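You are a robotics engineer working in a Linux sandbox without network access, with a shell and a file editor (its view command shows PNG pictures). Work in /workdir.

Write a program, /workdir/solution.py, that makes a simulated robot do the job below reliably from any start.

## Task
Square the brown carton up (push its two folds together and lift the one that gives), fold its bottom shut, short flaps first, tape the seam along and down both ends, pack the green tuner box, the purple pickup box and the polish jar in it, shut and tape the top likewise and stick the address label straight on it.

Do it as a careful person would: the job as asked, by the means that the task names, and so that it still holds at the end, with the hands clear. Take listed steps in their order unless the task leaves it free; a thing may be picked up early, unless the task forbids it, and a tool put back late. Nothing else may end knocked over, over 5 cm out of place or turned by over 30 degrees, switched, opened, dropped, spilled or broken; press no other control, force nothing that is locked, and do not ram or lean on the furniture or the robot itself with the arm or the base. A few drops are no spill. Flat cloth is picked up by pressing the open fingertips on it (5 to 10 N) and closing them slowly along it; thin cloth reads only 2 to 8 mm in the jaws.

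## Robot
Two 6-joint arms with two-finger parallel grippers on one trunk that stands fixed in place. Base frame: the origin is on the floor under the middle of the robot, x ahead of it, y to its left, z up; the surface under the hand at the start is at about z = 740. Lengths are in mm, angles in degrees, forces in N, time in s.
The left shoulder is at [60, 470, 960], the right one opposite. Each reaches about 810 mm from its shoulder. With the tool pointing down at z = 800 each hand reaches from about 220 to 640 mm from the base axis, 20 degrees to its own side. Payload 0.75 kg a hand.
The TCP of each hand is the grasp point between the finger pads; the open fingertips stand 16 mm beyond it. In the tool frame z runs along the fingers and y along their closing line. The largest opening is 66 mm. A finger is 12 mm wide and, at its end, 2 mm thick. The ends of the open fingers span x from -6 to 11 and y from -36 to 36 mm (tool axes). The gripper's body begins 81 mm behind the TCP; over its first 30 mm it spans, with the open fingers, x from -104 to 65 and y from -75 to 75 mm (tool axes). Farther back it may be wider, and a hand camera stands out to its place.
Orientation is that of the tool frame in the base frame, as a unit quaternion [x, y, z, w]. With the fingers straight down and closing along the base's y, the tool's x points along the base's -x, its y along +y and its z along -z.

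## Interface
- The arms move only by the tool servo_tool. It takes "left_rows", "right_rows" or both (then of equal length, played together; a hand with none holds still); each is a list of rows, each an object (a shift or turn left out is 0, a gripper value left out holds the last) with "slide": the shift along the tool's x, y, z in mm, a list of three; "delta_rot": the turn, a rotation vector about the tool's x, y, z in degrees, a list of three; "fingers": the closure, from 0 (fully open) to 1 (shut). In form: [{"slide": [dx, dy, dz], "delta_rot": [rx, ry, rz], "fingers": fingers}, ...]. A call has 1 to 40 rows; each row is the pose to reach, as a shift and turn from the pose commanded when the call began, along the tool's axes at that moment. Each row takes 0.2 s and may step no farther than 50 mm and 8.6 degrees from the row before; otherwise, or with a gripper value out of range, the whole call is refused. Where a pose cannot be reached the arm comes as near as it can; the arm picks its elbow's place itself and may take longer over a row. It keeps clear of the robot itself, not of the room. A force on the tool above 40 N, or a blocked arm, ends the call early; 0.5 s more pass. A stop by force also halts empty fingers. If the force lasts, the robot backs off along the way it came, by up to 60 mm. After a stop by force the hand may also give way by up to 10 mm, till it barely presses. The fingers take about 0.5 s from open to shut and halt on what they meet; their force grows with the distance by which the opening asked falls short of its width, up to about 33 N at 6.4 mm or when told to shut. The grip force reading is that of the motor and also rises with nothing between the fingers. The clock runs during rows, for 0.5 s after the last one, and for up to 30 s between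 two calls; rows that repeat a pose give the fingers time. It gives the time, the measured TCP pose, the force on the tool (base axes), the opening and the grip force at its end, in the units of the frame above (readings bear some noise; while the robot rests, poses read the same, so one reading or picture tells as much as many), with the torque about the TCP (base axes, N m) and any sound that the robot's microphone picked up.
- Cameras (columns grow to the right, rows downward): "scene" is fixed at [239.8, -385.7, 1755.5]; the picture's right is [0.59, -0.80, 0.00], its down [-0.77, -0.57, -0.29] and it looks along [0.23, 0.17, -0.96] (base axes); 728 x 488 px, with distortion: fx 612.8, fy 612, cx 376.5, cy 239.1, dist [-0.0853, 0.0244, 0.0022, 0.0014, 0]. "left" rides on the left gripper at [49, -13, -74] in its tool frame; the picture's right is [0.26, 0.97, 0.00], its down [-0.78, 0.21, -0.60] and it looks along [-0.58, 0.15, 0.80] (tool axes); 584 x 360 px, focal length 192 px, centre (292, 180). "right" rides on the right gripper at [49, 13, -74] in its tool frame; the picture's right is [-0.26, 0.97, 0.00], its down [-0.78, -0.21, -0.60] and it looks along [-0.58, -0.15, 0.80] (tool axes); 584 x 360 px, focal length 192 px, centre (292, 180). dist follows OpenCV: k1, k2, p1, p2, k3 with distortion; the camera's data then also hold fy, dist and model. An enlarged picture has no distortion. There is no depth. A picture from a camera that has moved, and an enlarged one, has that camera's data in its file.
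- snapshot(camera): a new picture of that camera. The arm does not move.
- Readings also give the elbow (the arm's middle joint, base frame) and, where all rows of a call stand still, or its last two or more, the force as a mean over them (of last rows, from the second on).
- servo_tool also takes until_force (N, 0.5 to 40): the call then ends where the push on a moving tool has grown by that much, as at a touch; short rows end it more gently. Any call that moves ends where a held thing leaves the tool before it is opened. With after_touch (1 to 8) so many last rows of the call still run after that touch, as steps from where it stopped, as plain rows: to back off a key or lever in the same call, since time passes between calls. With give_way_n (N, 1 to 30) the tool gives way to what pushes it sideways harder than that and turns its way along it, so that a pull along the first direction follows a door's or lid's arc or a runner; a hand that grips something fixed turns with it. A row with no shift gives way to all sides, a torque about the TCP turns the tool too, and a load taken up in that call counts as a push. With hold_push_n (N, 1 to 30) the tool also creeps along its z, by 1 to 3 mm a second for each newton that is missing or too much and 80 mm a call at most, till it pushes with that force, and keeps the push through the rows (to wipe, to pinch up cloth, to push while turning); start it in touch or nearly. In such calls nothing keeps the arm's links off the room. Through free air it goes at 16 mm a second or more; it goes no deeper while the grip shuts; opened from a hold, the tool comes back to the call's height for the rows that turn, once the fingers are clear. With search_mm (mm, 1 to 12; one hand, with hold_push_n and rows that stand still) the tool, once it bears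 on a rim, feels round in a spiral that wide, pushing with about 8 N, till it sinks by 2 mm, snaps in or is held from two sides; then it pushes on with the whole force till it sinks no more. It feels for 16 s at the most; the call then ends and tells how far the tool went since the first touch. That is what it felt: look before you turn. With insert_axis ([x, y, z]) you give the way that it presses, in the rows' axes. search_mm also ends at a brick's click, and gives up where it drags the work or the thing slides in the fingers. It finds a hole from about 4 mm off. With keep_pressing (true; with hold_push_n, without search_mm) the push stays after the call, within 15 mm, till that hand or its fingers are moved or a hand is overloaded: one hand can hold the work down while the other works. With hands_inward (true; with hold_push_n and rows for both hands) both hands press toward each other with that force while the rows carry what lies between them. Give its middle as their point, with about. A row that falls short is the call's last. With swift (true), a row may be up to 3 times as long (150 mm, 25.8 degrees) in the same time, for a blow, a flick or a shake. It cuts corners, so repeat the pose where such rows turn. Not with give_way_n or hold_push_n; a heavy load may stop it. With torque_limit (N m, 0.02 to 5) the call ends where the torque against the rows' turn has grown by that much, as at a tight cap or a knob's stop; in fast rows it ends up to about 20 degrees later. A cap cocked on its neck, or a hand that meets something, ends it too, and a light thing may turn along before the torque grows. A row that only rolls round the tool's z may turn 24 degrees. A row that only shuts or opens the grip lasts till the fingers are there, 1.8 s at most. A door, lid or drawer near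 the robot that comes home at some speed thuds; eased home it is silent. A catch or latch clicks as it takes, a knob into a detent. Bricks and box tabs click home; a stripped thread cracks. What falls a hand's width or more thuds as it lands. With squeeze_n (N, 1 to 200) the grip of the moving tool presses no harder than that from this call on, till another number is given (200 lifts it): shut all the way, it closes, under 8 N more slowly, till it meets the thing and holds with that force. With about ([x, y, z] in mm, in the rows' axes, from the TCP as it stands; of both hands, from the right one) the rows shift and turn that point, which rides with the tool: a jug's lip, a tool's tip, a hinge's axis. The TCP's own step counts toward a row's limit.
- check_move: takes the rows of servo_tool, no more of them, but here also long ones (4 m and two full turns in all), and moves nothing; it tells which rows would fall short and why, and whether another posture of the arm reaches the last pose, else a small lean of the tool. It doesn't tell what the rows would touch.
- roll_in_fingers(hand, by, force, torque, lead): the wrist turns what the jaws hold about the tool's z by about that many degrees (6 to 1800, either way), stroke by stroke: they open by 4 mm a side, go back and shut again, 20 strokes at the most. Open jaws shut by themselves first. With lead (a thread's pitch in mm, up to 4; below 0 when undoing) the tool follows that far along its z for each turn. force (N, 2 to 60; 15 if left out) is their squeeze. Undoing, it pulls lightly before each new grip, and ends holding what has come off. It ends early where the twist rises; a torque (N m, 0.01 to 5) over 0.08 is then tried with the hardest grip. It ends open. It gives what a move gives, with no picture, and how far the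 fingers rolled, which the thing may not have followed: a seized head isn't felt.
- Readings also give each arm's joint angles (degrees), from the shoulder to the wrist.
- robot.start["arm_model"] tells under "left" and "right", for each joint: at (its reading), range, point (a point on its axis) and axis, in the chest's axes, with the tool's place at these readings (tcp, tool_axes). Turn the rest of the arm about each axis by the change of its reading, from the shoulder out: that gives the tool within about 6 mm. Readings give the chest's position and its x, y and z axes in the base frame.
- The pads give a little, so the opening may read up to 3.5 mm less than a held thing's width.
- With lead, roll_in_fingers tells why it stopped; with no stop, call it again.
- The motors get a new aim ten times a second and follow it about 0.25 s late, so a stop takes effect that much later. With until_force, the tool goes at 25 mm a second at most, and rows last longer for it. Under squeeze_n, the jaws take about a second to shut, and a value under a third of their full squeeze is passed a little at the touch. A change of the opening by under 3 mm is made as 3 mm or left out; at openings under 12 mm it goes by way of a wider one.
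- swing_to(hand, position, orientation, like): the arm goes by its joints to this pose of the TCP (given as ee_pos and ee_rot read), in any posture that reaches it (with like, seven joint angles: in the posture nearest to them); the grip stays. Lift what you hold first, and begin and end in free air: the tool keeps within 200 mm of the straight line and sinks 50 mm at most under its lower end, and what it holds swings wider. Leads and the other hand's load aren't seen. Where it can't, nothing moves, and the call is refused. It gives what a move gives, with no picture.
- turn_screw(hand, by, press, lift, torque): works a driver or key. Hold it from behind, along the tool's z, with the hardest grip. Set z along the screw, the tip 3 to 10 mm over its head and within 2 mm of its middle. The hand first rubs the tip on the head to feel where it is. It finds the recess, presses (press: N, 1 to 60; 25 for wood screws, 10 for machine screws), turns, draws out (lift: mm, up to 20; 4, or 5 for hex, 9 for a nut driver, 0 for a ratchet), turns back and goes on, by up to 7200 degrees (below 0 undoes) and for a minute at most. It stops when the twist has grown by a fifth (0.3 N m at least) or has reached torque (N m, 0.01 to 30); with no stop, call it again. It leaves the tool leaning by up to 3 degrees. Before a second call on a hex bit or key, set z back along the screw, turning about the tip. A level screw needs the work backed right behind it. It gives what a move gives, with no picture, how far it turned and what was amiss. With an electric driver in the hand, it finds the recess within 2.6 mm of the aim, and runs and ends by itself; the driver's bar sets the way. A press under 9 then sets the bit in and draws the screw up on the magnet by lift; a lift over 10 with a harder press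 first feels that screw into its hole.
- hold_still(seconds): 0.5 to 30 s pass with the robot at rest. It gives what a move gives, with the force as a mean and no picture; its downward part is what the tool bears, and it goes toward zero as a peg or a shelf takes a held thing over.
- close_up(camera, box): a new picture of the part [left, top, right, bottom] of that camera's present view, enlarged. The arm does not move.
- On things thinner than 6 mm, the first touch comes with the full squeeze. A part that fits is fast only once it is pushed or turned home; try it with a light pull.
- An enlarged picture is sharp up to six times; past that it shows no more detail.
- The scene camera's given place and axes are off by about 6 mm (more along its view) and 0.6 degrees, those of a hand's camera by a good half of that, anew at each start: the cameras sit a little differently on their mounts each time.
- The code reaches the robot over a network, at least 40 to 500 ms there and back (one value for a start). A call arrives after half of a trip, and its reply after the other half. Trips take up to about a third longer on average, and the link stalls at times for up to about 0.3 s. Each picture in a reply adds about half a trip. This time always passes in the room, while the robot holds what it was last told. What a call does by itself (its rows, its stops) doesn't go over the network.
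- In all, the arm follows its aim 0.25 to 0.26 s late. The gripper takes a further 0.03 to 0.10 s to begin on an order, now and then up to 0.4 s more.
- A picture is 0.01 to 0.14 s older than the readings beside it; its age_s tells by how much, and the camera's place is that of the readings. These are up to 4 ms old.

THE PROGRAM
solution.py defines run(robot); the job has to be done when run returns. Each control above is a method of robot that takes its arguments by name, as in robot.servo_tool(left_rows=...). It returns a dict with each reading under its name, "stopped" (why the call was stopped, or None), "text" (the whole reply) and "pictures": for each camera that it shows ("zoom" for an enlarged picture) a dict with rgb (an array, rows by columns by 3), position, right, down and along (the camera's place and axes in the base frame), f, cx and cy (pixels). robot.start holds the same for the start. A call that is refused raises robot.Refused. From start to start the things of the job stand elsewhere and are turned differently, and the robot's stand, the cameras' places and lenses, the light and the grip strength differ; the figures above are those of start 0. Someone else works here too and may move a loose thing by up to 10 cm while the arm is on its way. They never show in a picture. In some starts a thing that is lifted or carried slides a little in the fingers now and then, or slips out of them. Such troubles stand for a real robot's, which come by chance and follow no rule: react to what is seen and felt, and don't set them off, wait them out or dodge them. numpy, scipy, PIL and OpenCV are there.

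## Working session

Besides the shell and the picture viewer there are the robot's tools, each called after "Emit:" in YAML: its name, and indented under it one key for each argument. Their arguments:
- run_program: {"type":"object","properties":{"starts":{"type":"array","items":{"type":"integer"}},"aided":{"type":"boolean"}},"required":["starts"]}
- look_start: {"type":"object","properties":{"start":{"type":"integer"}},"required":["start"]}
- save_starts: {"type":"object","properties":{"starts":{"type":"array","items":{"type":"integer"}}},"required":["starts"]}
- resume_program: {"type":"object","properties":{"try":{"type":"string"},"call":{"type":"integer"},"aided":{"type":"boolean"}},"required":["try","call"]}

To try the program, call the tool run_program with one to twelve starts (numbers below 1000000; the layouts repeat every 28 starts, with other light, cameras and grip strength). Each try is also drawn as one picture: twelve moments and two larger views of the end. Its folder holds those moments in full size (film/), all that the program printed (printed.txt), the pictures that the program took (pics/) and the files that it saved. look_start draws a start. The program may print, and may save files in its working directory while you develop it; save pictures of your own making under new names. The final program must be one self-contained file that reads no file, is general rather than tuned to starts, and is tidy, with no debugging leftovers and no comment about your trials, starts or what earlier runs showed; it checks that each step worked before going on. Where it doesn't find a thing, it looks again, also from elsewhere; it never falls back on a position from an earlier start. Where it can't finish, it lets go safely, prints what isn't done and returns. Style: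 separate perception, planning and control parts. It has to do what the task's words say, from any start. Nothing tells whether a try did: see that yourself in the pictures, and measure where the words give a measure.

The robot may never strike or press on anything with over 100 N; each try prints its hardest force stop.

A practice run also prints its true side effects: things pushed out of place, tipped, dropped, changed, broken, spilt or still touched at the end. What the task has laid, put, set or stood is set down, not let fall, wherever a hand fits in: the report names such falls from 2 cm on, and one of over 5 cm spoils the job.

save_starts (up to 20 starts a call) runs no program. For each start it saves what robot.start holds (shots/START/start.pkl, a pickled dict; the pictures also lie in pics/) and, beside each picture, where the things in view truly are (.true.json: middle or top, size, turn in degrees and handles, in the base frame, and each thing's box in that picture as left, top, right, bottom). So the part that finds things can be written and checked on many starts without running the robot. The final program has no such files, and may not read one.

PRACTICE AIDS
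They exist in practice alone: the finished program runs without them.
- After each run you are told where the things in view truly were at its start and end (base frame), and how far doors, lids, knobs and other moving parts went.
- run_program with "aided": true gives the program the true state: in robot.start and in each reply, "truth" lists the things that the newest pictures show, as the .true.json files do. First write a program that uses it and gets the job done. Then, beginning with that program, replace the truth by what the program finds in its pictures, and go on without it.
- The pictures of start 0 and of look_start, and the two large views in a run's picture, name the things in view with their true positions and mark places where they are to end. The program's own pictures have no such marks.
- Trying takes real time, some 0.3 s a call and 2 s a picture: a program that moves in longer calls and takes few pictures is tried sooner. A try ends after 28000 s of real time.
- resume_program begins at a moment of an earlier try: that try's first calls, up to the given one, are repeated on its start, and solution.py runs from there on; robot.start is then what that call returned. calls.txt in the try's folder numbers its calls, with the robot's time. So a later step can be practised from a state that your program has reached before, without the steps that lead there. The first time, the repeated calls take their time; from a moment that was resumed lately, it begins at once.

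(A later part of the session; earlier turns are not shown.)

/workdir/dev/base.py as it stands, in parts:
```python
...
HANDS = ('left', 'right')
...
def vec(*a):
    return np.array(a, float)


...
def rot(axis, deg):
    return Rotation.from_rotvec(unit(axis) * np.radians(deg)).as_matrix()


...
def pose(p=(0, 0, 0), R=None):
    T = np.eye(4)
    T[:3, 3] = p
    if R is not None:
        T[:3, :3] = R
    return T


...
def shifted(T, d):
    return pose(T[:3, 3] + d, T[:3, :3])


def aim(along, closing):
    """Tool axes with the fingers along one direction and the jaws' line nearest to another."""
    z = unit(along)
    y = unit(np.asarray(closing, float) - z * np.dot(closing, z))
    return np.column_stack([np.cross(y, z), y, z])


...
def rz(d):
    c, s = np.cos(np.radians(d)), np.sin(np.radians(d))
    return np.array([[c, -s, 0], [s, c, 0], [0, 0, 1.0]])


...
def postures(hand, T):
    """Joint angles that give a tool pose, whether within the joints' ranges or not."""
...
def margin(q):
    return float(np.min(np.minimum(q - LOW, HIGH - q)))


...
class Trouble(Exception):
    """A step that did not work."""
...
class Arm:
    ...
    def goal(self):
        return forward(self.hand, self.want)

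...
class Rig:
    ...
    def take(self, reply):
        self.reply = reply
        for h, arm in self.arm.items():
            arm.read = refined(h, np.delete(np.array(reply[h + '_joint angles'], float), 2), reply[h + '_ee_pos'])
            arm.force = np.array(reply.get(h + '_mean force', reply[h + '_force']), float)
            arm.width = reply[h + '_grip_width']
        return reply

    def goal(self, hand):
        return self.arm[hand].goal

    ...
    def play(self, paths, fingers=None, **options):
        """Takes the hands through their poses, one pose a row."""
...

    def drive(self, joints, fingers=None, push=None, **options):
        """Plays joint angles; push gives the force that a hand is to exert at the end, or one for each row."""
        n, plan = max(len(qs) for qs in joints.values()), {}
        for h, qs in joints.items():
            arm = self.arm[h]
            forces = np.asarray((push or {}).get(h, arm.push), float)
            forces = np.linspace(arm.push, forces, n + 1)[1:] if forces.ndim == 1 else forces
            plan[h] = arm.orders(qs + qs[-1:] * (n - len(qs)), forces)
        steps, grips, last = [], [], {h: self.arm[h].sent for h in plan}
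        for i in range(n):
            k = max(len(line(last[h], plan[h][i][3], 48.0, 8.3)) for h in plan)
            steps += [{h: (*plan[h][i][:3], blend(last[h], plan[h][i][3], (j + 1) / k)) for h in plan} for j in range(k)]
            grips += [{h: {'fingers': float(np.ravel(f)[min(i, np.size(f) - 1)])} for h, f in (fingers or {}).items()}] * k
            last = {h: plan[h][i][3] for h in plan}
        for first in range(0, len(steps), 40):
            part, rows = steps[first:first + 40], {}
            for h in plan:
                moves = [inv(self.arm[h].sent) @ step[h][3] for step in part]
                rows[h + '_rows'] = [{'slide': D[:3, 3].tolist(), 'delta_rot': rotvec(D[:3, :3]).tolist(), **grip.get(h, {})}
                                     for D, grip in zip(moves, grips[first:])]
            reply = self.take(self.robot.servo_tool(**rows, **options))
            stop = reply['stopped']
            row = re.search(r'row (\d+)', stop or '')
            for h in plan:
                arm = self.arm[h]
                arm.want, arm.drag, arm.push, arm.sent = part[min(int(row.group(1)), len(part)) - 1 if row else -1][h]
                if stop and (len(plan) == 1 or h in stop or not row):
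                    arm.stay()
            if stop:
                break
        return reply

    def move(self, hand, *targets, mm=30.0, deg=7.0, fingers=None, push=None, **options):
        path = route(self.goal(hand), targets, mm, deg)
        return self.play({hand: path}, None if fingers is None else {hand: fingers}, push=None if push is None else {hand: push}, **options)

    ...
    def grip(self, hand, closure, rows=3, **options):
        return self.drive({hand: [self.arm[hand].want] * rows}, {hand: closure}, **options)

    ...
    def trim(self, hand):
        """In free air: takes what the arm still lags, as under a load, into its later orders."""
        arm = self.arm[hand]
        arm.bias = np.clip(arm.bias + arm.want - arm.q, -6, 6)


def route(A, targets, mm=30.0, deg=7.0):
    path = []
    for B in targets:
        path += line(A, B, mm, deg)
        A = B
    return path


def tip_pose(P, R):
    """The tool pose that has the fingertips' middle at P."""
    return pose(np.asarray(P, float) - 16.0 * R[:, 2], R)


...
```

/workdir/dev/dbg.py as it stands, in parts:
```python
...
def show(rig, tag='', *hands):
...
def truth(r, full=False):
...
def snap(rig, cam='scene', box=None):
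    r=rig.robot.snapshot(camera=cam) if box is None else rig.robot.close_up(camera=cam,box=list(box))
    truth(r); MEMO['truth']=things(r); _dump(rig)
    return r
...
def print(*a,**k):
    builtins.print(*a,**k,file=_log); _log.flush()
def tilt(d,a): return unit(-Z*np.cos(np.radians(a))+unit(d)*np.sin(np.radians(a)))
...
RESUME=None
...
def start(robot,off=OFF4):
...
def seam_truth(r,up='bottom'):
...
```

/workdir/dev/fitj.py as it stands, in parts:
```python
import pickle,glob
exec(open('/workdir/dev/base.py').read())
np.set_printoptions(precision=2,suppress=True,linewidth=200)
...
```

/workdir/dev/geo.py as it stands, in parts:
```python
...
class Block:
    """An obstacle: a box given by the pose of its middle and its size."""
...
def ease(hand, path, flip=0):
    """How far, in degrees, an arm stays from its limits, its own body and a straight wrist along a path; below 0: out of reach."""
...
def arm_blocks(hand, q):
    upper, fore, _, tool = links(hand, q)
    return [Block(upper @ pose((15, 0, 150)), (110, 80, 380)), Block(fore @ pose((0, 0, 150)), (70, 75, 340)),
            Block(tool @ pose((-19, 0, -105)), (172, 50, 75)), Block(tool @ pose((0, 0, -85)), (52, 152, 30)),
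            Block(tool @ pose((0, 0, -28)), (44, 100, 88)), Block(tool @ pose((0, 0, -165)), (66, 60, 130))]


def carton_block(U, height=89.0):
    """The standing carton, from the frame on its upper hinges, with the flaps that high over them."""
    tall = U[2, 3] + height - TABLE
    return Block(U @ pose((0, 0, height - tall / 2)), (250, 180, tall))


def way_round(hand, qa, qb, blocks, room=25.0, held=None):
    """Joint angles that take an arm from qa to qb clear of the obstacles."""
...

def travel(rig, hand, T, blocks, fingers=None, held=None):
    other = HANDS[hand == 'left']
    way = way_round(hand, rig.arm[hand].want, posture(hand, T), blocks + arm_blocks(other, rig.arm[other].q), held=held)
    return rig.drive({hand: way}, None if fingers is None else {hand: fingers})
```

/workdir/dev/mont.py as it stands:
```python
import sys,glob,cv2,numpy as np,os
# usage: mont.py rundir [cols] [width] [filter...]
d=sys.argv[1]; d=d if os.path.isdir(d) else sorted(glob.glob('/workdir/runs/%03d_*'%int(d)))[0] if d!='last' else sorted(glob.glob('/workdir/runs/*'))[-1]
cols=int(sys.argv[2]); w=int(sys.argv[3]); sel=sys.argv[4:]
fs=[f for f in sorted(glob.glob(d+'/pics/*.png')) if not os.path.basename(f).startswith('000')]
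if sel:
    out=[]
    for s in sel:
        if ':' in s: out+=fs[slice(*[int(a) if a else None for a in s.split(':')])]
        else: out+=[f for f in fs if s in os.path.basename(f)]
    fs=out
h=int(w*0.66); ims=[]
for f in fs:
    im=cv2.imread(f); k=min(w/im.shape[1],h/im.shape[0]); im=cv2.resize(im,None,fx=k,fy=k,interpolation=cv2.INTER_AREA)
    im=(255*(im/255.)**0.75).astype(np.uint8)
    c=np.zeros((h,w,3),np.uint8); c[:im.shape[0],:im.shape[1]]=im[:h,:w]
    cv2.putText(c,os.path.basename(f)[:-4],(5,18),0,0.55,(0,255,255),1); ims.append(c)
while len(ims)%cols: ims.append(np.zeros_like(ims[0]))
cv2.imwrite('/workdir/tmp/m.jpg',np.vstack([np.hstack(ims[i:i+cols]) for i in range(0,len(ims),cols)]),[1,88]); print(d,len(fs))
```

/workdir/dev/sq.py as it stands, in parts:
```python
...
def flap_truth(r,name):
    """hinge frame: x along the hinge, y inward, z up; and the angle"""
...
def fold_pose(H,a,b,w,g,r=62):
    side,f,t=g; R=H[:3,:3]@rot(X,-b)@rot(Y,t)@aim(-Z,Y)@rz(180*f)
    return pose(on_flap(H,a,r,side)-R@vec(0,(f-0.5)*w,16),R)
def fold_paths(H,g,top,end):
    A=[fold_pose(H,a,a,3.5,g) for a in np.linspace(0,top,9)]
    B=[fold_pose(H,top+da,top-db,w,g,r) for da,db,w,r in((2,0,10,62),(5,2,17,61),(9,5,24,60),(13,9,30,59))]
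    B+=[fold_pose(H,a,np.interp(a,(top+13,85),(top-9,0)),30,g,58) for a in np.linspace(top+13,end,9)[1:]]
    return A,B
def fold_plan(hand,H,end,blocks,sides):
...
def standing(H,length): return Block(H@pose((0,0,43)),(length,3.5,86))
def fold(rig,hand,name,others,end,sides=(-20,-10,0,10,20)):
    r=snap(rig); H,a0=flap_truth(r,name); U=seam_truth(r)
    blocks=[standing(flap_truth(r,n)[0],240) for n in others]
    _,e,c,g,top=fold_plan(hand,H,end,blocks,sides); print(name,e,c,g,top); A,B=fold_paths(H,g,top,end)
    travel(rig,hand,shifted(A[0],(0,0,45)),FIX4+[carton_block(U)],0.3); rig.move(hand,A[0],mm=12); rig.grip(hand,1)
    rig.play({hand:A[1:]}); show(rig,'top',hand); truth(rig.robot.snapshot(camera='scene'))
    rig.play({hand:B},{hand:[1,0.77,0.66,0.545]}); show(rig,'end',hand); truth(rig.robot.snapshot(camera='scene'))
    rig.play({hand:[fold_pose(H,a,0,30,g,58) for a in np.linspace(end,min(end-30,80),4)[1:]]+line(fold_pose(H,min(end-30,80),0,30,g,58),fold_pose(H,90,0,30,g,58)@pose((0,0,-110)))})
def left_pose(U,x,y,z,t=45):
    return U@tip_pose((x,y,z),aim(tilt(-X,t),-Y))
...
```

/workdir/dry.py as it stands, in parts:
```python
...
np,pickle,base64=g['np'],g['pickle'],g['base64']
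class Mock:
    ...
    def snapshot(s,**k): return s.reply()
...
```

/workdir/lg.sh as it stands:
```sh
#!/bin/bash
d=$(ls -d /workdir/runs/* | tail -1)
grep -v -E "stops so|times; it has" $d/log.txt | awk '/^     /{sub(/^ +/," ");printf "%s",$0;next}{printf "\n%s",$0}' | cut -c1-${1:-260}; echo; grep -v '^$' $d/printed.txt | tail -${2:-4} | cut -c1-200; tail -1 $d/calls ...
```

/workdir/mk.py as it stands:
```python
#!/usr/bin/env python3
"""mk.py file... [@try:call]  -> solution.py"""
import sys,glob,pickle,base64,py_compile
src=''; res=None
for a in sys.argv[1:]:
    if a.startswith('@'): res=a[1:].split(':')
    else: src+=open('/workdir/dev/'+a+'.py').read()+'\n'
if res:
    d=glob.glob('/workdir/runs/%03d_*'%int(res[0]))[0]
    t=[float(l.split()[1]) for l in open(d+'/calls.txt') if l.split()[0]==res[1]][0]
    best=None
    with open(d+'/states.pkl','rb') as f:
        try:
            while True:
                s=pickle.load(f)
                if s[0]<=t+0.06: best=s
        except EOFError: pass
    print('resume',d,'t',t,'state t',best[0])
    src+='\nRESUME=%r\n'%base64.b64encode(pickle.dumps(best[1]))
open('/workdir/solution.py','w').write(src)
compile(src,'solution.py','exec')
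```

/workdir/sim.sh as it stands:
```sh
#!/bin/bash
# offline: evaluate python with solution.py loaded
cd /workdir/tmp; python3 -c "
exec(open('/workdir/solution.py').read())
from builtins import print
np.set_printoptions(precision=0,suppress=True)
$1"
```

Emit:
resume_program:
  try: "036_start4"
  call: 101
  aided: true

```text
start 4: the program ran to its end; ended at 218 s after 31 calls; force stops 0; side effects: parts carton left bottom is still touched; picture: runs/038_start4/film.png
truly, at the start (base frame, mm): brown carton middle [445.0, -115.0, 742.0], turned -90.0 degrees; green tuner box middle [444.0, 108.0, 757.0], turned 102.0 degrees; brown carton inside top [400.0, -115.0, 828.0], turned -90.0 degrees; purple pickup box middle [332.0, 126.0, 759.0], turned 155.0 degrees; polish jar middle [353.0, 249.0, 761.0], turned -56.0 degrees; address label middle [516.0, 125.0, 815.0], turned -90.0 degrees; label feeder middle [576.0, 125.0, 777.0], turned -90.0 degrees; brown carton left bottom flap middle [355.0, -80.0, 749.0], turned to 0.0 degrees (shut 90.0, open 0.0); brown carton front bottom flap middle [351.0, -115.0, 742.0], turned to 0.0 degrees (shut 90.0, open 0.0); brown carton back bottom flap middle [351.0, -285.0, 752.0], turned to 0.0 degrees (shut 90.0, open 0.0); brown carton left wall middle [445.0, -80.0, 749.0], turned to 2.0 degrees (shut 90.0, open 0.0); brown carton back wall middle [445.0, -285.0, 752.0], turned to 178.0 degrees (shut 90.0, open 0.0); brown carton right bottom flap middle [355.0, -320.0, 745.0], turned to -0.0 degrees (shut 90.0, open 0.0); brown carton right wall middle [445.0, -320.0, 745.0], turned to 2.0 degrees (shut 90.0, open 0.0); brown carton left top flap middle [535.0, -80.0, 749.0], turned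 to 0.0 degrees (shut 90.0, open 0.0); brown carton front top flap middle [539.0, -115.0, 742.0], turned to 0.0 degrees (shut 90.0, open 0.0)
truly, at the end (base frame, mm): brown carton middle [346.0, -196.0, 876.0], turned -76.0 degrees; green tuner box middle [441.0, 341.0, 757.0], turned 103.0 degrees; purple pickup box middle [333.0, 351.0, 759.0], turned 156.0 degrees; polish jar middle [353.0, 249.0, 761.0], turned -56.0 degrees; brown carton left bottom flap middle [411.0, -95.0, 940.0], turned to 66.6 degrees (shut 90.0, open 0.0); brown carton left wall middle [402.0, -57.0, 876.0], turned to 90.0 degrees (shut 90.0, open 0.0); brown carton back bottom flap middle [511.0, -156.0, 970.0], turned to 5.6 degrees (shut 90.0, open 0.0); brown carton front bottom flap middle [340.0, -197.0, 970.0], turned to -7.6 degrees (shut 90.0, open 0.0); brown carton back wall middle [515.0, -155.0, 876.0], turned to 90.0 degrees (shut 90.0, open 0.0); brown carton left top flap middle [402.0, -57.0, 786.0], turned to 0.4 degrees (shut 90.0, open 0.0); brown carton right bottom flap middle [450.0, -256.0, 941.0], turned to 65.0 degrees (shut 90.0, open 0.0); brown carton front top flap middle [342.0, -197.0, 783.0], turned to -5.6 degrees (shut 90.0, open 0.0); brown carton back top flap middle [512.0, -155.0, 783.0], turned to 4.1 degrees (shut 90.0, open 0.0); brown carton right wall middle [460.0, -294.0, 876.0], turned to 90.0 degrees (shut 90.0, open 0.0); brown carton right top flap middle [459.0, -294.0, 786.0], turned to -0.4 degrees (shut 90.0, open 0.0); red tape gun middle [464.0, -541.0, 769.0], turned 10.0 degrees
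truly, parts that move: brown carton left bottom flap turns from 90 (shut) to 0 (open) degrees: 0 at the start, 0 to 119.4 on the way, 66.6 at the end; brown carton front bottom flap turns from 90 (shut) to 0 (open) degrees: 0 at the start, -22.2 to 6.1 on the way, -7.6 at the end; brown carton back bottom flap turns from 90 (shut) to 0 (open) degrees: 0 at the start, -1.3 to 26.4 on the way, 5.6 at the end; brown carton left wall turns from 90 (shut) to 0 (open) degrees: 2 at the start, 2 to 92.2 on the way, 90 at the end; brown carton back wall turns from 90 (shut) to 0 (open) degrees: 178 at the start, 87.8 to 178 on the way, 90 at the end; brown carton right bottom flap turns from 90 (shut) to 0 (open) degrees: -0 at the start, -0 to 92.9 on the way, 65 at the end; brown carton right wall turns from 90 (shut) to 0 (open) degrees: 2 at the start, 2 to 92.2 on the way, 90 at the end; brown carton left top flap turns from 90 (shut) to 0 (open) degrees: 0 at the start, 0 to 0.4 on the way, 0.4 at the end
```

```bash
cd /workdir; ./lg.sh 260; python3 dev/mont.py last 4 400
```

```text
 ~ C 328,-217,876 y-62.0 t90; wall 87; Blrfb 62,60,-1,-1; Tlrfb 0,0,1,0
-62.0 0 -0.9999954794948791 [ 31.7  21.8  84.8  -1.7  51.5 -85.6] [ 32.7   9.5 115.9 -27.    7.6 -60.1] [65.1 33.7 77.5 -5.3 23.9  7. ]
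[pin] t=177 | L 340,-117,924 lag 1,2,-12 rot 1,1,0 F 2,-3,8 w 0 ~ C 328,-217,876 y-62.0 t90; wall 87; Blrfb 104,60,-1,-1; Tlrfb 0,0,1,0
[down] t=180 | R 519,-193,936 lag -1,0,-5 rot 0,0,0 F 2,1,8 w 66 ~ C 328,-216,876 y-62.0 t90; wall 87; Blrfb 106,92,-1,-1
[a45] t=183 STOP row 8 (right hand): the held thing left the tool; the commanded  | R 501,-200,939 lag 0,0,0 rot 0,0,0 F -2,-1,-1 w 26 ~ C 311,-219,876 y-64.0 t90; wall 88; Blrfb 104,88,-1,26; Tlrfb 0,0,7,-1
[slid] t=185 | R 470,-217,965 lag 0,-2,-5 rot -1,1,0 F 13,7,-4 w 25 ~ C 291,-225,876 y-68.0 t82; wall 89; Blrfb 119,84,-1,18; Tlrfb 0,0,3,-1
[a92] t=188 | R 452,-227,935 lag -1,-1,-12 rot -1,1,0 F 2,3,7 w 25 ~ C 280,-214,876 y-76.0 t90; wall 92; Blrfb 100,81,-1,10; Tlrfb 0,0,1,0 ~ C 279,-214,876 y-76.0 t90; wall 91; Blrfb 85,64,-1,9; Tlrfb 0,0,1,0
front bottom 18.553904813600454 999.0 (0, 1, 30) 48
[top] t=205 | R 321,-200,997 lag 3,-2,-28 rot -4,3,-1 F -17,-6,17 w 16 ~ C 311,-203,883 y-75.0 t94; wall 89; Blrfb 68,65,6,5; Tlrfb 0,0,1,16
[end] t=209 | R 356,-193,950 lag -5,-2,-27 rot -2,3,0 F 0,-6,34 w 31 ~ C 367,-187,872 y-75.0 t89; wall 89; Blrfb 66,65,-22,5; Tlrfb 0,0,-20,4 ~ C 346,-196,876 y-76.0 t90; wall 90; Blrfb 66,65,-7,5; Tlrfb 0,0,-5,4
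[hold] t=217 | L 410,-96,944 lag 0,4,-22 rot 2,1,0 F 2,-2,5 w 66 ~ C 346,-196,876 y-76.0 t90; wall 90; Blrfb 66,65,-7,5; Tlrfb 0,0,-5,4

132 217.7 s snapshot
/workdir/runs/038_start4 12
```

View /workdir/tmp/m.jpg

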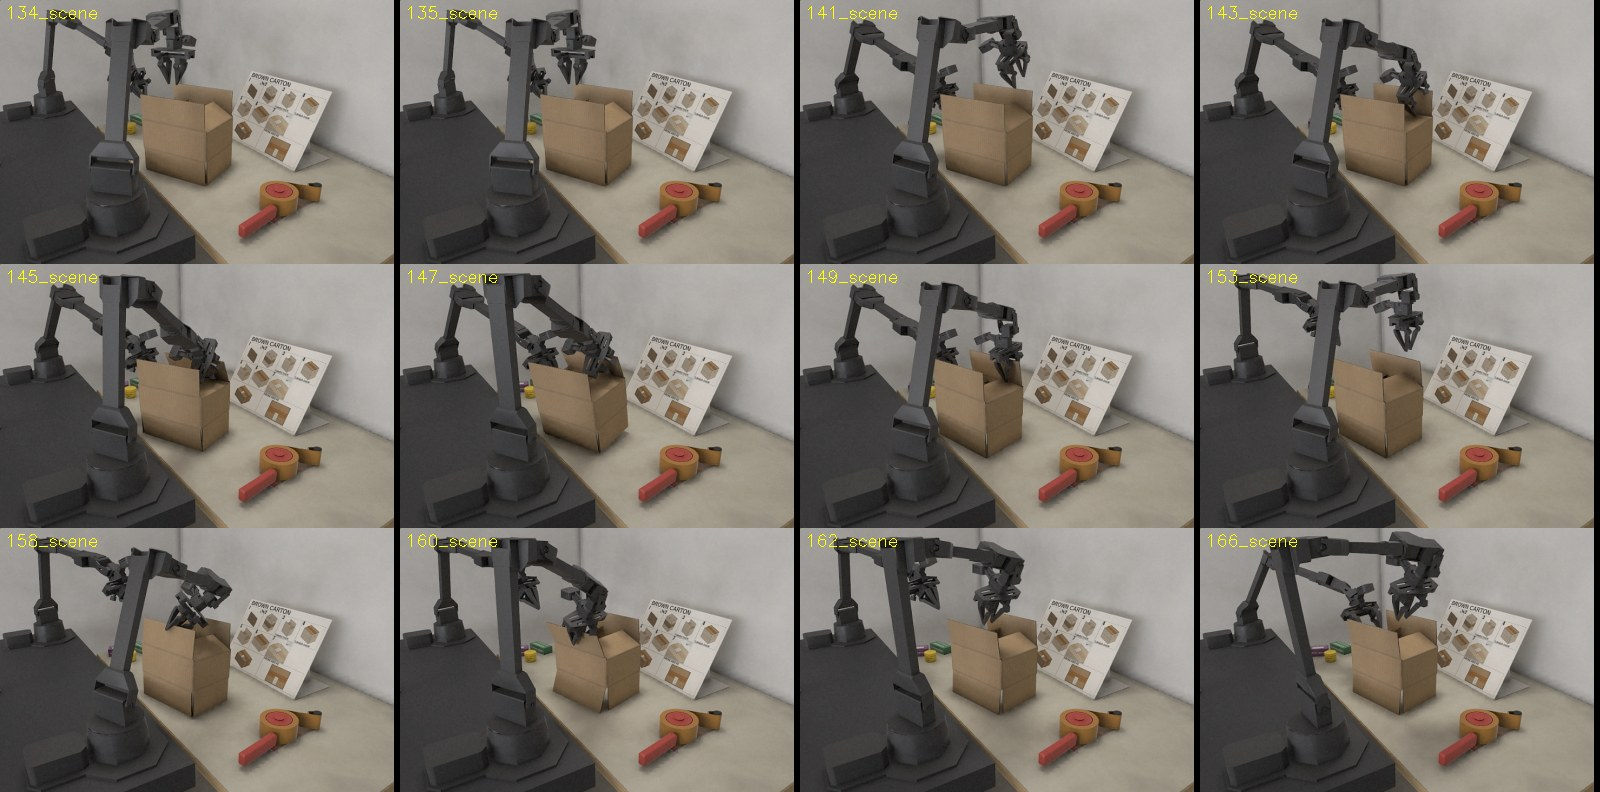

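```bash
cd /workdir; sed -n '103,116p' runs/038_start4/calls.txt | cut -c1-220
```

```text
103 167.2 s servo_tool
104 173.7 s servo_tool
105 175.0 s servo_tool
106 176.7 s servo_tool
107 177.0 s snapshot
108 179.6 s servo_tool
109 179.9 s snapshot
110 183.0 s servo_tool
111 183.3 s snapshot
112 185.1 s servo_tool
113 185.3 s snapshot
114 188.2 s servo_tool
115 188.4 s snapshot
116 192.2 s hold_still
```

```bash
cd /workdir; python3 - <<'E'
s=open('dev/base.py').read()
s=s.replace("""        for first in range(0, len(steps), 40):
""","""        first = 0
        while first < len(steps):
""").replace("""            row = re.search(r'row (\\d+)', stop or '')
""","""            row = re.search(r'row (\\d+)', stop or '')
            done = min(int(row.group(1)), len(part)) if row else len(part)
            first += done
""").replace("part[min(int(row.group(1)), len(part)) - 1 if row else -1][h]","part[done - 1][h]").replace("""            if stop:
                break
        return reply""","""            if stop and not (loose and 'left the tool' in stop):
                break
        return reply""").replace("push=None, **options):\n        \"\"\"Plays","push=None, loose=False, **options):\n        \"\"\"Plays")
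open('dev/base.py','w').write(s)
E
cat >> dev/sq.py <<'E'
def fork(H,k,b,r=-10,w=14,t=50,x=78,d=7):
    """hand at the end k (along H x), inner tip at (d, r) turned by b"""
    z=rot(X,-b)@vec(-k*np.sin(np.radians(t)),0,-np.cos(np.radians(t))); n=rot(X,-b)@Y
    R=aim(z,n); R=R if R[2,0]<0 else R@rz(180)
    tip=vec(k*x,d,-10)+(r+10)*(rot(X,-b)@Z)+vec(0,0,5*np.sin(np.radians(t)))
    return H@tip_pose(tip-n*w/2,R)
E
cat > dev/e6.py <<'E'
FIX4=[Block(pose((576,125,777)),(120,118,75)),Block(pose((516,125,815)),(46,76,4)),Block(pose((760,-200,870)),(200,420,260)),Block(pose((470,-535,769)),(330,130,58))]
def run(robot):
    rig=start(robot); r=snap(rig); U=seam_truth(r); H,_=flap_truth(r,'back bottom'); k=-np.sign(H[:3,0]@U[:3,0])
    S=lambda b,r=-10,**o: fork(H,k,b,r,**o)
    print(k,postures('right',S(0))[0],postures('right',S(50,50))[0])
    travel(rig,'right',S(0,110),FIX4+[carton_block(U)],0.3)
    travel(rig,'left',left_pose(U,87,28,110),FIX4+[carton_block(U)],1); rig.move('left',left_pose(U,87,28,35)); rig.move('left',left_pose(U,87,28,-16),mm=10); show(rig,'pin','left'); snap(rig)
    rig.move('right',S(0,40),mm=15); rig.grip('right',1-14/66); rig.move('right',S(0),mm=8); show(rig,'down','right'); snap(rig)
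    rig.play({'right':[S(b) for b in np.linspace(0,32,7)[1:]]},loose=True); show(rig,'b32','right'); snap(rig)
    rig.play({'right':[S(b,r,t=t,x=x) for b,r,t,x in np.linspace((32,-10,50,78),(55,48,30,60),9)[1:]]},loose=True); show(rig,'b55','right'); snap(rig)
    f=int(rig.goal('right')[:3,1]@H[:3,1]<0); t=max((-30,30),key=lambda t:fold_pose(H,52,52,14,(k*60,f,t))[:3,2]@rig.goal('right')[:3,2]); g=(k*60,f,t)
    rig.play({'right':[fold_pose(H,a,np.interp(a,(55,85),(52,0)),min(30,14+2*(a-55)),g,58) for a in np.linspace(55,96,11)[1:]]},{'right':[0.75,0.65,0.545]},loose=True); show(rig,'a92','right'); snap(rig)
    rig.take(robot.hold_still(seconds=3)); rig.move('right',shifted(rig.goal('right'),(0,0,110))); rig.move('left',left_pose(U,87,28,10),left_pose(U,160,28,100)); 
    fold(rig,'right','front bottom',(),96,(0,))
    r=snap(rig); U=seam_truth(r); rig.move('right',shifted(rig.goal('right'),(0,-80,30)))
    rig.move('left',left_pose(U,140,0,110),left_pose(U,85,0,75),fingers=0); rig.move('left',left_pose(U,85,0,-2),mm=10); show(rig,'hold','left'); snap(rig)
E
./mk.py base geo dbg sq e6 @36:101; ./dry.py; grep -v '^ ' tmp/log.txt | cut -c1-160 | head -1
```

```text
resume /workdir/runs/036_start4 t 161.6 state t 161.4
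     ~ C 328,-217,876 y-62.0 t90; wall 87; Blrfb 62,60,-1,-1; Tlrfb 0,-,1,-
-1.0 [  12.    46.1   56.4   47.5   93.9 -109.9] [   5.9   19.4  104.8   74.5   68.3 -176.3]
[pin] t=15 | L 339,-117,914 lag 2,2,-7 rot 1,1,0 F 0,0,0 w 22
   
     ~ C 328,-217,876 y-62.0 t90; wall 87; Blrfb 62,60,-1,-1; Tlrfb 0,-,1,-
[down] t=21 | R 521,-211,927 lag 0,1,-6 rot 0,1,0 F 0,0,0 w 22
   
     ~ C 328,-217,876 y-62.0 t90; wall 87; Blrfb 62,60,-1,-1; Tlrfb 0,-,1,-
[b32] t=23 | R 521,-211,948 lag -1,1,-23 rot -1,2,0 F 0,0,0 w 22
   
     ~ C 328,-217,876 y-62.0 t90; wall 87; Blrfb 62,60,-1,-1; Tlrfb 0,-,1,-
unreachable right [[   9   33   85   62   71 -150]
 [  10   29   89   63   67 -153]
 [  10   26   93   64   64 -156]
 [  11   22   98   66   60 -160]
 [  11   19  103   68   56 -164]
 [  12   16  107   71   52 -168]
 [  13   13  112   75   48 -173]
 [  14   10  116   80   44 -179]
 [  15    7  121   86   41  175]]
Traceback (most recent call last):
  File "/workdir/./dry.py", line 31, in <module>
    try: g['run'](Mock()); print('dry ok')
         ~~~~~~~~^^^^^^^^
  File "<string>", line 684, in run
  File "<string>", line 262, in play
sol.Trouble: the right hand cannot reach

-1.0 [  12.    46.1   56.4   47.5   93.9 -109.9] [   5.9   19.4  104.8   74.5   68.3 -176.3]
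```

```bash
cd /workdir; python3 - <<'E'
s=open('dev/geo.py').read()
s=s[:s.index('def travel')]+'''def travel(rig, hand, T, blocks, fingers=None, held=None, then=()):
    other = HANDS[hand == 'left']
    path = [T] + route(T, then, 60, 15)
    flip = int(min(ease(hand, path, 1), 12) > min(ease(hand, path, 0), 12) + 2)
    qs = postures(hand, T)
    if not qs or margin(qs[flip]) < 0:
        raise Trouble('the %s hand cannot reach' % hand)
    way = way_round(hand, rig.arm[hand].want, qs[flip], blocks + arm_blocks(other, rig.arm[other].q), held=held)
    return rig.drive({hand: way}, None if fingers is None else {hand: fingers})
'''
open('dev/geo.py','w').write(s)
s=open('dev/e6.py').read()
s=s.replace("S(0,110),FIX4+[carton_block(U)],0.3)","S(0,110),FIX4+[carton_block(U)],0.3,then=[S(0),S(32),S(55,48,t=30,x=60)])")
open('dev/e6.py','w').write(s)
E
sed -i "s/extra=\[l for l in r\['text'\].split('\\\\n') if not/extra=[l for l in r['text'].split('\\\\n') if l and not/" dev/dbg.py
./mk.py base geo dbg sq e6 @36:101; ./dry.py
```

```text
resume /workdir/runs/036_start4 t 161.6 state t 161.4
     ~ C 328,-217,876 y-62.0 t90; wall 87; Blrfb 62,60,-1,-1; Tlrfb 0,-,1,-
-1.0 [  12.    46.1   56.4   47.5   93.9 -109.9] [   5.9   19.4  104.8   74.5   68.3 -176.3]
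Traceback (most recent call last):
  File "/workdir/./dry.py", line 31, in <module>
    try: g['run'](Mock()); print('dry ok')
         ~~~~~~~~^^^^^^^^
  File "<string>", line 685, in run
  File "<string>", line 477, in travel
sol.Trouble: the right hand cannot reach
```

```bash
cd /workdir; cat > /tmp/t.py <<'E'
st=pickle.loads(base64.b64decode(RESUME)); r={'truth':st['memo']['truth']}
H,_=flap_truth(r,'back bottom')
for a in [(0,110,50,78),(0,60,50,78),(0,-10,50,78),(32,-10,50,78),(55,48,30,60),(55,48,50,78)]:
    print(a,postures('right',fork(H,-1,a[0],a[1],t=a[2],x=a[3]))[1:])
print(postures('right',fork(H,-1,0,20)@pose((0,0,-70)))[1:])
E
./sim.sh "$(cat /tmp/t.py)"
```

```text
(0, 110, 50, 78) [array([  12.,   45.,   35., -129., -109.,   87.])]
(0, 60, 50, 78) [array([  12.,   44.,   47., -131., -102.,   79.])]
(0, -10, 50, 78) [array([  12.,   46.,   56., -132.,  -94.,   70.])]
(32, -10, 50, 78) [array([   9.,   33.,   85., -118.,  -71.,   30.])]
(55, 48, 30, 60) [array([ 15.,   7., 121., -94., -41.,  -5.])]
(55, 48, 50, 78) [array([   5.,   20.,  108., -101.,  -68.,   -5.])]
[array([   7.,   50.,   34., -131., -110.,   80.])]
```

```bash
cd /workdir; cat >> dev/sq.py <<'E'
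def right_pose(U,x,y,z,t=35):
    return U@tip_pose((x,y,z),aim(tilt(X,t),-Y))
E
cat > dev/e6.py <<'E'
FIX4=[Block(pose((576,125,777)),(120,118,75)),Block(pose((516,125,815)),(46,76,4)),Block(pose((760,-200,870)),(200,420,260)),Block(pose((470,-535,769)),(330,130,58))]
def run(robot):
    rig=start(robot); r=snap(rig); U=seam_truth(r); H,_=flap_truth(r,'front bottom'); k=np.sign(H[:3,0]@U[:3,0])
    S=lambda b,r=-10,**o: fork(H,k,b,r,**o)
    print(k,postures('left',S(0))[0],postures('left',S(55,48,t=45,x=70))[0],postures('right',right_pose(U,-87,-28,0))[0])
    travel(rig,'right',right_pose(U,-87,-28,110),FIX4+[carton_block(U)],1); rig.move('right',right_pose(U,-87,-28,35)); rig.move('right',right_pose(U,-87,-28,-14),mm=10); show(rig,'pin','right')
    travel(rig,'left',S(0,105),FIX4+[carton_block(U)],0.3); rig.trim('left')
    rig.move('left',S(0,40),mm=15); rig.grip('left',1-14/66); rig.move('left',S(0,-14),mm=8); show(rig,'down','left'); snap(rig)
    rig.play({'left':[S(b,-14) for b in np.linspace(0,32,7)[1:]]},loose=True); show(rig,'b32','left'); snap(rig)
    rig.play({'left':[S(b,r,t=t,x=x) for b,r,t,x in np.linspace((32,-14,50,78),(55,48,45,70),9)[1:]]},loose=True); show(rig,'b55','left'); snap(rig)
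    f=int(rig.goal('left')[:3,1]@H[:3,1]<0); t=max((-45,45),key=lambda t:fold_pose(H,52,52,14,(k*70,f,t))[:3,2]@rig.goal('left')[:3,2]); g=(k*70,f,t)
    rig.play({'left':[fold_pose(H,a,np.interp(a,(55,85),(52,0)),min(26,14+2*(a-55)),g,55) for a in np.linspace(55,96,11)[1:]]},{'left':[0.75,0.65,0.6]},loose=True); show(rig,'a92','left'); snap(rig)
    rig.move('right',right_pose(U,-87,-28,20),right_pose(U,-100,-28,110))
    rig.move('left',left_pose(U,120,40,60),left_pose(U,220,40,110))
    fold(rig,'right','back bottom',(),96,(0,))
    r=snap(rig); U=seam_truth(r); rig.move('right',shifted(rig.goal('right'),(0,-80,30)))
    rig.move('left',left_pose(U,140,0,110),left_pose(U,85,0,75),fingers=0); rig.move('left',left_pose(U,85,0,-2),mm=10); show(rig,'hold','left'); snap(rig)
E
./mk.py base geo dbg sq e6 @36:101; ./dry.py;  grep -v '^ ' tmp/log.txt | cut -c1-160 | head -1
```

```text
resume /workdir/runs/036_start4 t 161.6 state t 161.4
dry ok
-1.0 [ 72.   34.4  77.9 -23.6  19.7  28.9] [ 52.1  39.4  71.4  76.4  45.3 -32.5] [14.1 29.2 78.7 34.1 83.  68.6]
```

Emit:
resume_program:
  try: "036_start4"
  call: 101
  aided: true

```text
start 4: the program ran to its end; ended at 216 s after 31 calls; force stops 0; side effects: parts carton left bottom is still touched; picture: runs/039_start4/film.png
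truly, at the start (base frame, mm): brown carton middle [445.0, -115.0, 742.0], turned -90.0 degrees; green tuner box middle [444.0, 108.0, 757.0], turned 102.0 degrees; brown carton inside top [400.0, -115.0, 828.0], turned -90.0 degrees; purple pickup box middle [332.0, 126.0, 759.0], turned 155.0 degrees; polish jar middle [353.0, 249.0, 761.0], turned -56.0 degrees; address label middle [516.0, 125.0, 815.0], turned -90.0 degrees; label feeder middle [576.0, 125.0, 777.0], turned -90.0 degrees; brown carton left bottom flap middle [355.0, -80.0, 749.0], turned to 0.0 degrees (shut 90.0, open 0.0); brown carton front bottom flap middle [351.0, -115.0, 742.0], turned to 0.0 degrees (shut 90.0, open 0.0); brown carton back bottom flap middle [351.0, -285.0, 752.0], turned to 0.0 degrees (shut 90.0, open 0.0); brown carton left wall middle [445.0, -80.0, 749.0], turned to 2.0 degrees (shut 90.0, open 0.0); brown carton back wall middle [445.0, -285.0, 752.0], turned to 178.0 degrees (shut 90.0, open 0.0); brown carton right bottom flap middle [355.0, -320.0, 745.0], turned to -0.0 degrees (shut 90.0, open 0.0); brown carton right wall middle [445.0, -320.0, 745.0], turned to 2.0 degrees (shut 90.0, open 0.0); brown carton left top flap middle [535.0, -80.0, 749.0], turned to 0.0 degrees (shut 90.0, open 0.0); brown carton front top flap middle [539.0, -115.0, 742.0], turned to 0.0 degrees (shut 90.0, open 0.0)
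truly, at the end (base frame, mm): brown carton middle [286.0, -214.0, 876.0], turned -69.0 degrees; brown carton inside top [367.0, -183.0, 921.0], turned -69.0 degrees; purple pickup box middle [333.0, 351.0, 759.0], turned 156.0 degrees; polish jar middle [353.0, 249.0, 761.0], turned -56.0 degrees; brown carton left bottom flap middle [340.0, -110.0, 921.0], turned to 92.8 degrees (shut 90.0, open 0.0); brown carton left wall middle [325.0, -69.0, 876.0], turned to 89.6 degrees (shut 90.0, open 0.0); brown carton front bottom flap middle [291.0, -212.0, 970.0], turned to 7.2 degrees (shut 90.0, open 0.0); brown carton back bottom flap middle [450.0, -153.0, 970.0], turned to -1.4 degrees (shut 90.0, open 0.0); brown carton back wall middle [449.0, -154.0, 876.0], turned to 90.4 degrees (shut 90.0, open 0.0); brown carton right bottom flap middle [396.0, -260.0, 939.0], turned to 69.0 degrees (shut 90.0, open 0.0); brown carton left top flap middle [325.0, -69.0, 786.0], turned to -0.0 degrees (shut 90.0, open 0.0); brown carton right wall middle [410.0, -298.0, 876.0], turned to 89.6 degrees (shut 90.0, open 0.0); brown carton front top flap middle [288.0, -213.0, 783.0], turned to 3.2 degrees (shut 90.0, open 0.0); brown carton back top flap middle [449.0, -154.0, 783.0], turned to 0.0 degrees (shut 90.0, open 0.0); brown carton right top flap middle [410.0, -298.0, 787.0], turned to 0.0 degrees (shut 90.0, open 0.0); red tape gun middle [464.0, -541.0, 769.0], turned 10.0 degrees
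truly, parts that move: brown carton left bottom flap turns from 90 (shut) to 0 (open) degrees: 0 at the start, 0 to 96.6 on the way, 92.8 at the end; brown carton front bottom flap turns from 90 (shut) to 0 (open) degrees: 0 at the start, -1.5 to 28.5 on the way, 7.2 at the end; brown carton back bottom flap turns from 90 (shut) to 0 (open) degrees: 0 at the start, -1.4 to 8.6 on the way, -1.4 at the end; brown carton left wall turns from 90 (shut) to 0 (open) degrees: 2 at the start, 2 to 92.2 on the way, 89.6 at the end; brown carton back wall turns from 90 (shut) to 0 (open) degrees: 178 at the start, 87.8 to 178 on the way, 90.4 at the end; brown carton right bottom flap turns from 90 (shut) to 0 (open) degrees: -0 at the start, -0 to 122.3 on the way, 69 at the end; brown carton right wall turns from 90 (shut) to 0 (open) degrees: 2 at the start, 2 to 92.2 on the way, 89.6 at the end; brown carton left top flap turns from 90 (shut) to 0 (open) degrees: 0 at the start, 0 to 0 on the way, -0 at the end
```

```bash
cd /workdir; ./lg.sh 260; python3 dev/mont.py last 4 400
```

```text
 ~ C 328,-217,876 y-62.0 t90; wall 87; Blrfb 62,60,-1,-1; Tlrfb 0,0,1,0
-1.0 [ 72.   34.4  77.9 -23.5  19.7  28.9] [ 52.1  39.4  71.4  76.4  45.4 -32.5] [14.1 29.2 78.7 34.1 83.  68.6]
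[pin] t=169 | R 472,-240,916 lag 0,-2,-7 rot -1,0,0 F 3,2,8 w 0
[down] t=181 | L 292,-152,927 lag -1,4,-10 rot 1,0,0 F 1,-2,9 w 14 ~ C 328,-218,876 y-62.0 t90; wall 87; Blrfb 95,109,-1,-1; Tlrfb 0,0,1,0
[b32] t=184 | L 297,-149,930 lag -7,0,-8 rot 1,1,0 F 0,0,7 w 14 ~ C 328,-218,876 y-64.0 t90; wall 89; Blrfb 96,109,17,-1
[b55] t=187 | L 331,-134,959 lag 8,3,1 rot 0,1,2 F -17,15,0 w 14 ~ C 340,-207,902 y-73.0 t99; wall 92; Blrfb 96,122,28,8
[a92] t=190 | L 350,-130,933 lag 5,6,-10 rot 2,0,0 F -1,-4,8 w 27 ~ C 348,-192,876 y-75.0 t90; wall 92; Blrfb 95,114,11,3; Tlrfb 0,0,-1,7 ~ C 349,-189,876 y-70.0 t90; wall 89; Blrfb 73,69,7,1; Tlrfb 0,0,0,1
back bottom 0.7547448835568531 999.0 (0, 1, -30) 48
[top] t=204 | R 470,-142,995 lag -1,-3,-26 rot -3,1,1 F 11,5,16 w 20 ~ C 317,-201,872 y-70.0 t86; wall 89; Blrfb 69,69,6,6; Tlrfb 0,0,15,0
[end] t=208 | R 446,-154,943 lag -2,0,-19 rot -1,2,0 F -6,-4,17 w 28 ~ C 289,-210,886 y-70.0 t93; wall 89; Blrfb 69,69,6,-1; Tlrfb 0,0,3,0 ~ C 285,-214,876 y-70.0 t90; wall 89; Blrfb 69,69,6,-1; Tlrfb 0,0,3,0
[hold] t=216 | L 341,-107,929 lag -3,3,-8 rot 1,0,0 F 2,-2,8 w 66 ~ C 286,-214,876 y-69.0 t90; wall 89; Blrfb 92,69,7,-1; Tlrfb 0,0,3,0

132 216.1 s snapshot
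/workdir/runs/039_start4 11
```

```bash
cd /workdir; cat >> dev/sq.py <<'E'
def low(H,k,b,r=-8,t=45,x=80):
    z=vec(-k*np.sin(np.radians(t)),0,-np.cos(np.radians(t))); R=aim(z,Y); R=R if R[2,0]<0 else R@rz(180)
    return H@pose(R=rot(X,-b))@tip_pose((k*x,0,r+4),R)
def fold_on(rig,hand,H,g,a0,top,end,hold=0):
    A,B=fold_paths(H,g,top,end)
    rig.play({hand:[fold_pose(H,a,a,3.5,g) for a in np.linspace(a0,top,int((top-a0)/6)+2)[1:]]},loose=True); show(rig,'top',hand); truth(rig.robot.snapshot(camera='scene'))
    rig.play({hand:B},{hand:[1,0.77,0.66,0.545]},loose=True); show(rig,'end',hand); truth(rig.robot.snapshot(camera='scene'))
    if hold: rig.take(rig.robot.hold_still(seconds=hold))
    rig.move(hand,shifted(fold_pose(H,90,0,30,g,58),(0,0,110)))
E
cat > dev/e6.py <<'E'
FIX4=[Block(pose((576,125,777)),(120,118,75)),Block(pose((516,125,815)),(46,76,4)),Block(pose((760,-200,870)),(200,420,260)),Block(pose((470,-535,769)),(330,130,58))]
def run(robot):
    rig=start(robot); r=snap(rig); U=seam_truth(r); H,_=flap_truth(r,'front bottom'); k=np.sign(H[:3,0]@U[:3,0])
    S=lambda b,r=-8,**o: low(H,k,b,r,**o)
    travel(rig,'right',right_pose(U,-87,-28,110),FIX4+[carton_block(U)],1); rig.move('right',right_pose(U,-87,-28,35)); rig.move('right',right_pose(U,-87,-28,-14),mm=10); show(rig,'pin','right')
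    travel(rig,'left',S(0,105),FIX4+[carton_block(U)],0.3); rig.trim('left')
    rig.move('left',S(0,40),mm=15); rig.grip('left',1-18/66); rig.move('left',S(0),mm=8,push=-7*Z); rig.grip('left',1); show(rig,'down','left'); snap(rig)
    rig.play({'left':[S(b) for b in np.linspace(0,42,9)[1:]]},loose=True); show(rig,'b42','left'); r=snap(rig)
    H2,a=flap_truth(r,'front bottom'); a=a if a>20 else 40
    _,e,c,g,top=fold_plan('right',H2,96,[],(-k*55,)); print(e,g,top)
    rig.move('right',right_pose(U,-87,-28,20),right_pose(U,-100,-28,110)); snap(rig)
    travel(rig,'right',fold_pose(H2,a,a,3.5,g,110),FIX4+[carton_block(U,75)],0.4); rig.move('right',fold_pose(H2,a,a,3.5,g),mm=12); rig.grip('right',1); show(rig,'over')
    rig.grip('left',0.7,loose=True); rig.move('left',rig.goal('left')@pose((0,0,-110)),mm=15,push=0*Z,loose=True); show(rig,'out'); snap(rig)
    fold_on(rig,'right',H2,g,a,top,96,3)
    fold(rig,'right','back bottom',(),96,(0,))
    r=snap(rig); U=seam_truth(r); rig.move('right',shifted(rig.goal('right'),(0,-80,30)))
    travel(rig,'left',left_pose(U,85,0,75),[],0); rig.move('left',left_pose(U,85,0,2),mm=10,push=-14*Z); show(rig,'hold','left'); snap(rig)
E
./mk.py base geo dbg sq e6 @36:101; ./dry.py;  grep -v '^[ [] ' tmp/log.txt | cut -c1-160 | grep -v '^\[' | head -2
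```

```text
resume /workdir/runs/036_start4 t 161.6 state t 161.4
     ~ C 328,-217,876 y-62.0 t90; wall 87; Blrfb 62,60,-1,-1; Tlrfb 0,-,1,-
[pin] t=7 | R 472,-242,913 lag 0,0,-4 rot -1,0,0 F 0,0,0 w 22
[down] t=21 | L 288,-138,901 lag 2,-8,22 rot -3,-1,0 F 0,0,0 w 22
     ~ C 328,-217,876 y-62.0 t90; wall 87; Blrfb 62,60,-1,-1; Tlrfb 0,-,1,-
[b42] t=23 | L 287,-139,902 lag 1,-8,21 rot -2,-1,0 F 0,0,0 w 22
     ~ C 328,-217,876 y-62.0 t90; wall 87; Blrfb 62,60,-1,-1; Tlrfb 0,-,1,-
4.401196317255085 (np.float64(55.0), 1, 30) 42
     ~ C 328,-217,876 y-62.0 t90; wall 87; Blrfb 62,60,-1,-1; Tlrfb 0,-,1,-
Traceback (most recent call last):
  File "/workdir/./dry.py", line 31, in <module>
    try: g['run'](Mock()); print('dry ok')
         ~~~~~~~~^^^^^^^^
  File "<string>", line 702, in run
  File "<string>", line 477, in travel
sol.Trouble: the right hand cannot reach

4.401196317255085 (np.float64(55.0), 1, 30) 42
```

```bash
cd /workdir; cat > dev/e6.py <<'E'
FIX4=[Block(pose((576,125,777)),(120,118,75)),Block(pose((516,125,815)),(46,76,4)),Block(pose((760,-200,870)),(200,420,260)),Block(pose((470,-535,769)),(330,130,58))]
def run(robot):
    rig=start(robot); r=snap(rig); U=seam_truth(r); H,_=flap_truth(r,'back bottom'); k=np.sign(H[:3,0]@U[:3,0])
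    S=lambda b,r=-8,**o: low(H,k,b,r,**o)
    travel(rig,'right',right_pose(U,-87,28,110),FIX4+[carton_block(U)],1); rig.move('right',right_pose(U,-87,28,35)); rig.move('right',right_pose(U,-87,28,-14),mm=10); show(rig,'pin','right')
    travel(rig,'left',S(0,105),FIX4+[carton_block(U)],0.3); rig.trim('left')
    rig.move('left',S(0,40),mm=15); rig.grip('left',1-18/66); rig.move('left',S(0),mm=8,push=-3*Z); rig.grip('left',1); show(rig,'down','left'); snap(rig)
    rig.play({'left':[S(b) for b in np.linspace(0,42,9)[1:]]},loose=True); show(rig,'b42','left'); r=snap(rig)
    H2,a=flap_truth(r,'back bottom'); a=a if a>20 else 40
    _,e,c,g,top=fold_plan('right',H2,96,[standing(flap_truth(r,'front bottom')[0],240)],(-k*65,)); print(e,c,g,top)
    rig.move('right',right_pose(U,-87,28,20),right_pose(U,-100,28,110)); snap(rig)
    travel(rig,'right',fold_pose(H2,a,a,3.5,g,110),FIX4+[carton_block(U,75)],0.4); rig.move('right',fold_pose(H2,a,a,3.5,g),mm=12); rig.grip('right',1); show(rig,'over')
    rig.grip('left',0.7,loose=True); rig.move('left',rig.goal('left')@pose((0,0,-110)),mm=15,push=0*Z,loose=True); show(rig,'out'); snap(rig)
    A,B=fold_paths(H2,g,top,92)
    rig.play({'right':[fold_pose(H2,x,x,3.5,g) for x in np.linspace(a,top,3)[1:]]+B},{'right':[1,1,1,0.77,0.66,0.545]},loose=True)
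    rig.move('right',fold_pose(H2,92,0,0,g,52),fingers=1,push=-12*Z,loose=True); show(rig,'flat','right'); r=snap(rig); U=seam_truth(r)
    H,_=flap_truth(r,'front bottom'); k=np.sign(H[:3,0]@U[:3,0]); T=low(H,k,0,62,x=85); f=int(T[:3,1]@H[:3,1]<0); g=(k*85,f,max((-45,45),key=lambda t:fold_pose(H,0,0,3,(0,f,t))[:3,2]@T[:3,2]))
    A,B=fold_paths(H,g,48,92)
    travel(rig,'left',shifted(A[0],(0,0,45)),FIX4+[carton_block(U)],0.3); rig.move('left',A[0],mm=12); rig.grip('left',1)
    rig.play({'left':A[1:]},loose=True); show(rig,'top','left'); snap(rig)
    rig.play({'left':B},{'left':[1,0.77,0.66,0.545]},loose=True); show(rig,'end','left'); r=snap(rig); U=seam_truth(r)
    rig.move('left',left_pose(U,85,0,10),fingers=0,push=-8*Z,loose=True); rig.move('left',left_pose(U,85,0,9),push=-14*Z)
    rig.move('right',shifted(rig.goal('right'),(0,0,90)),push=0*Z); show(rig,'hold','left'); snap(rig)
E
./mk.py base geo dbg sq e6 @36:101; ./dry.py;  grep -v '^[ [] ' tmp/log.txt | cut -c1-160 | grep -v '^\[' | head -2
```

```text
resume /workdir/runs/036_start4 t 161.6 state t 161.4
dry ok
14.39229880990888 -1.0470644180181128 (np.float64(-65.0), 1, -30) 48
```

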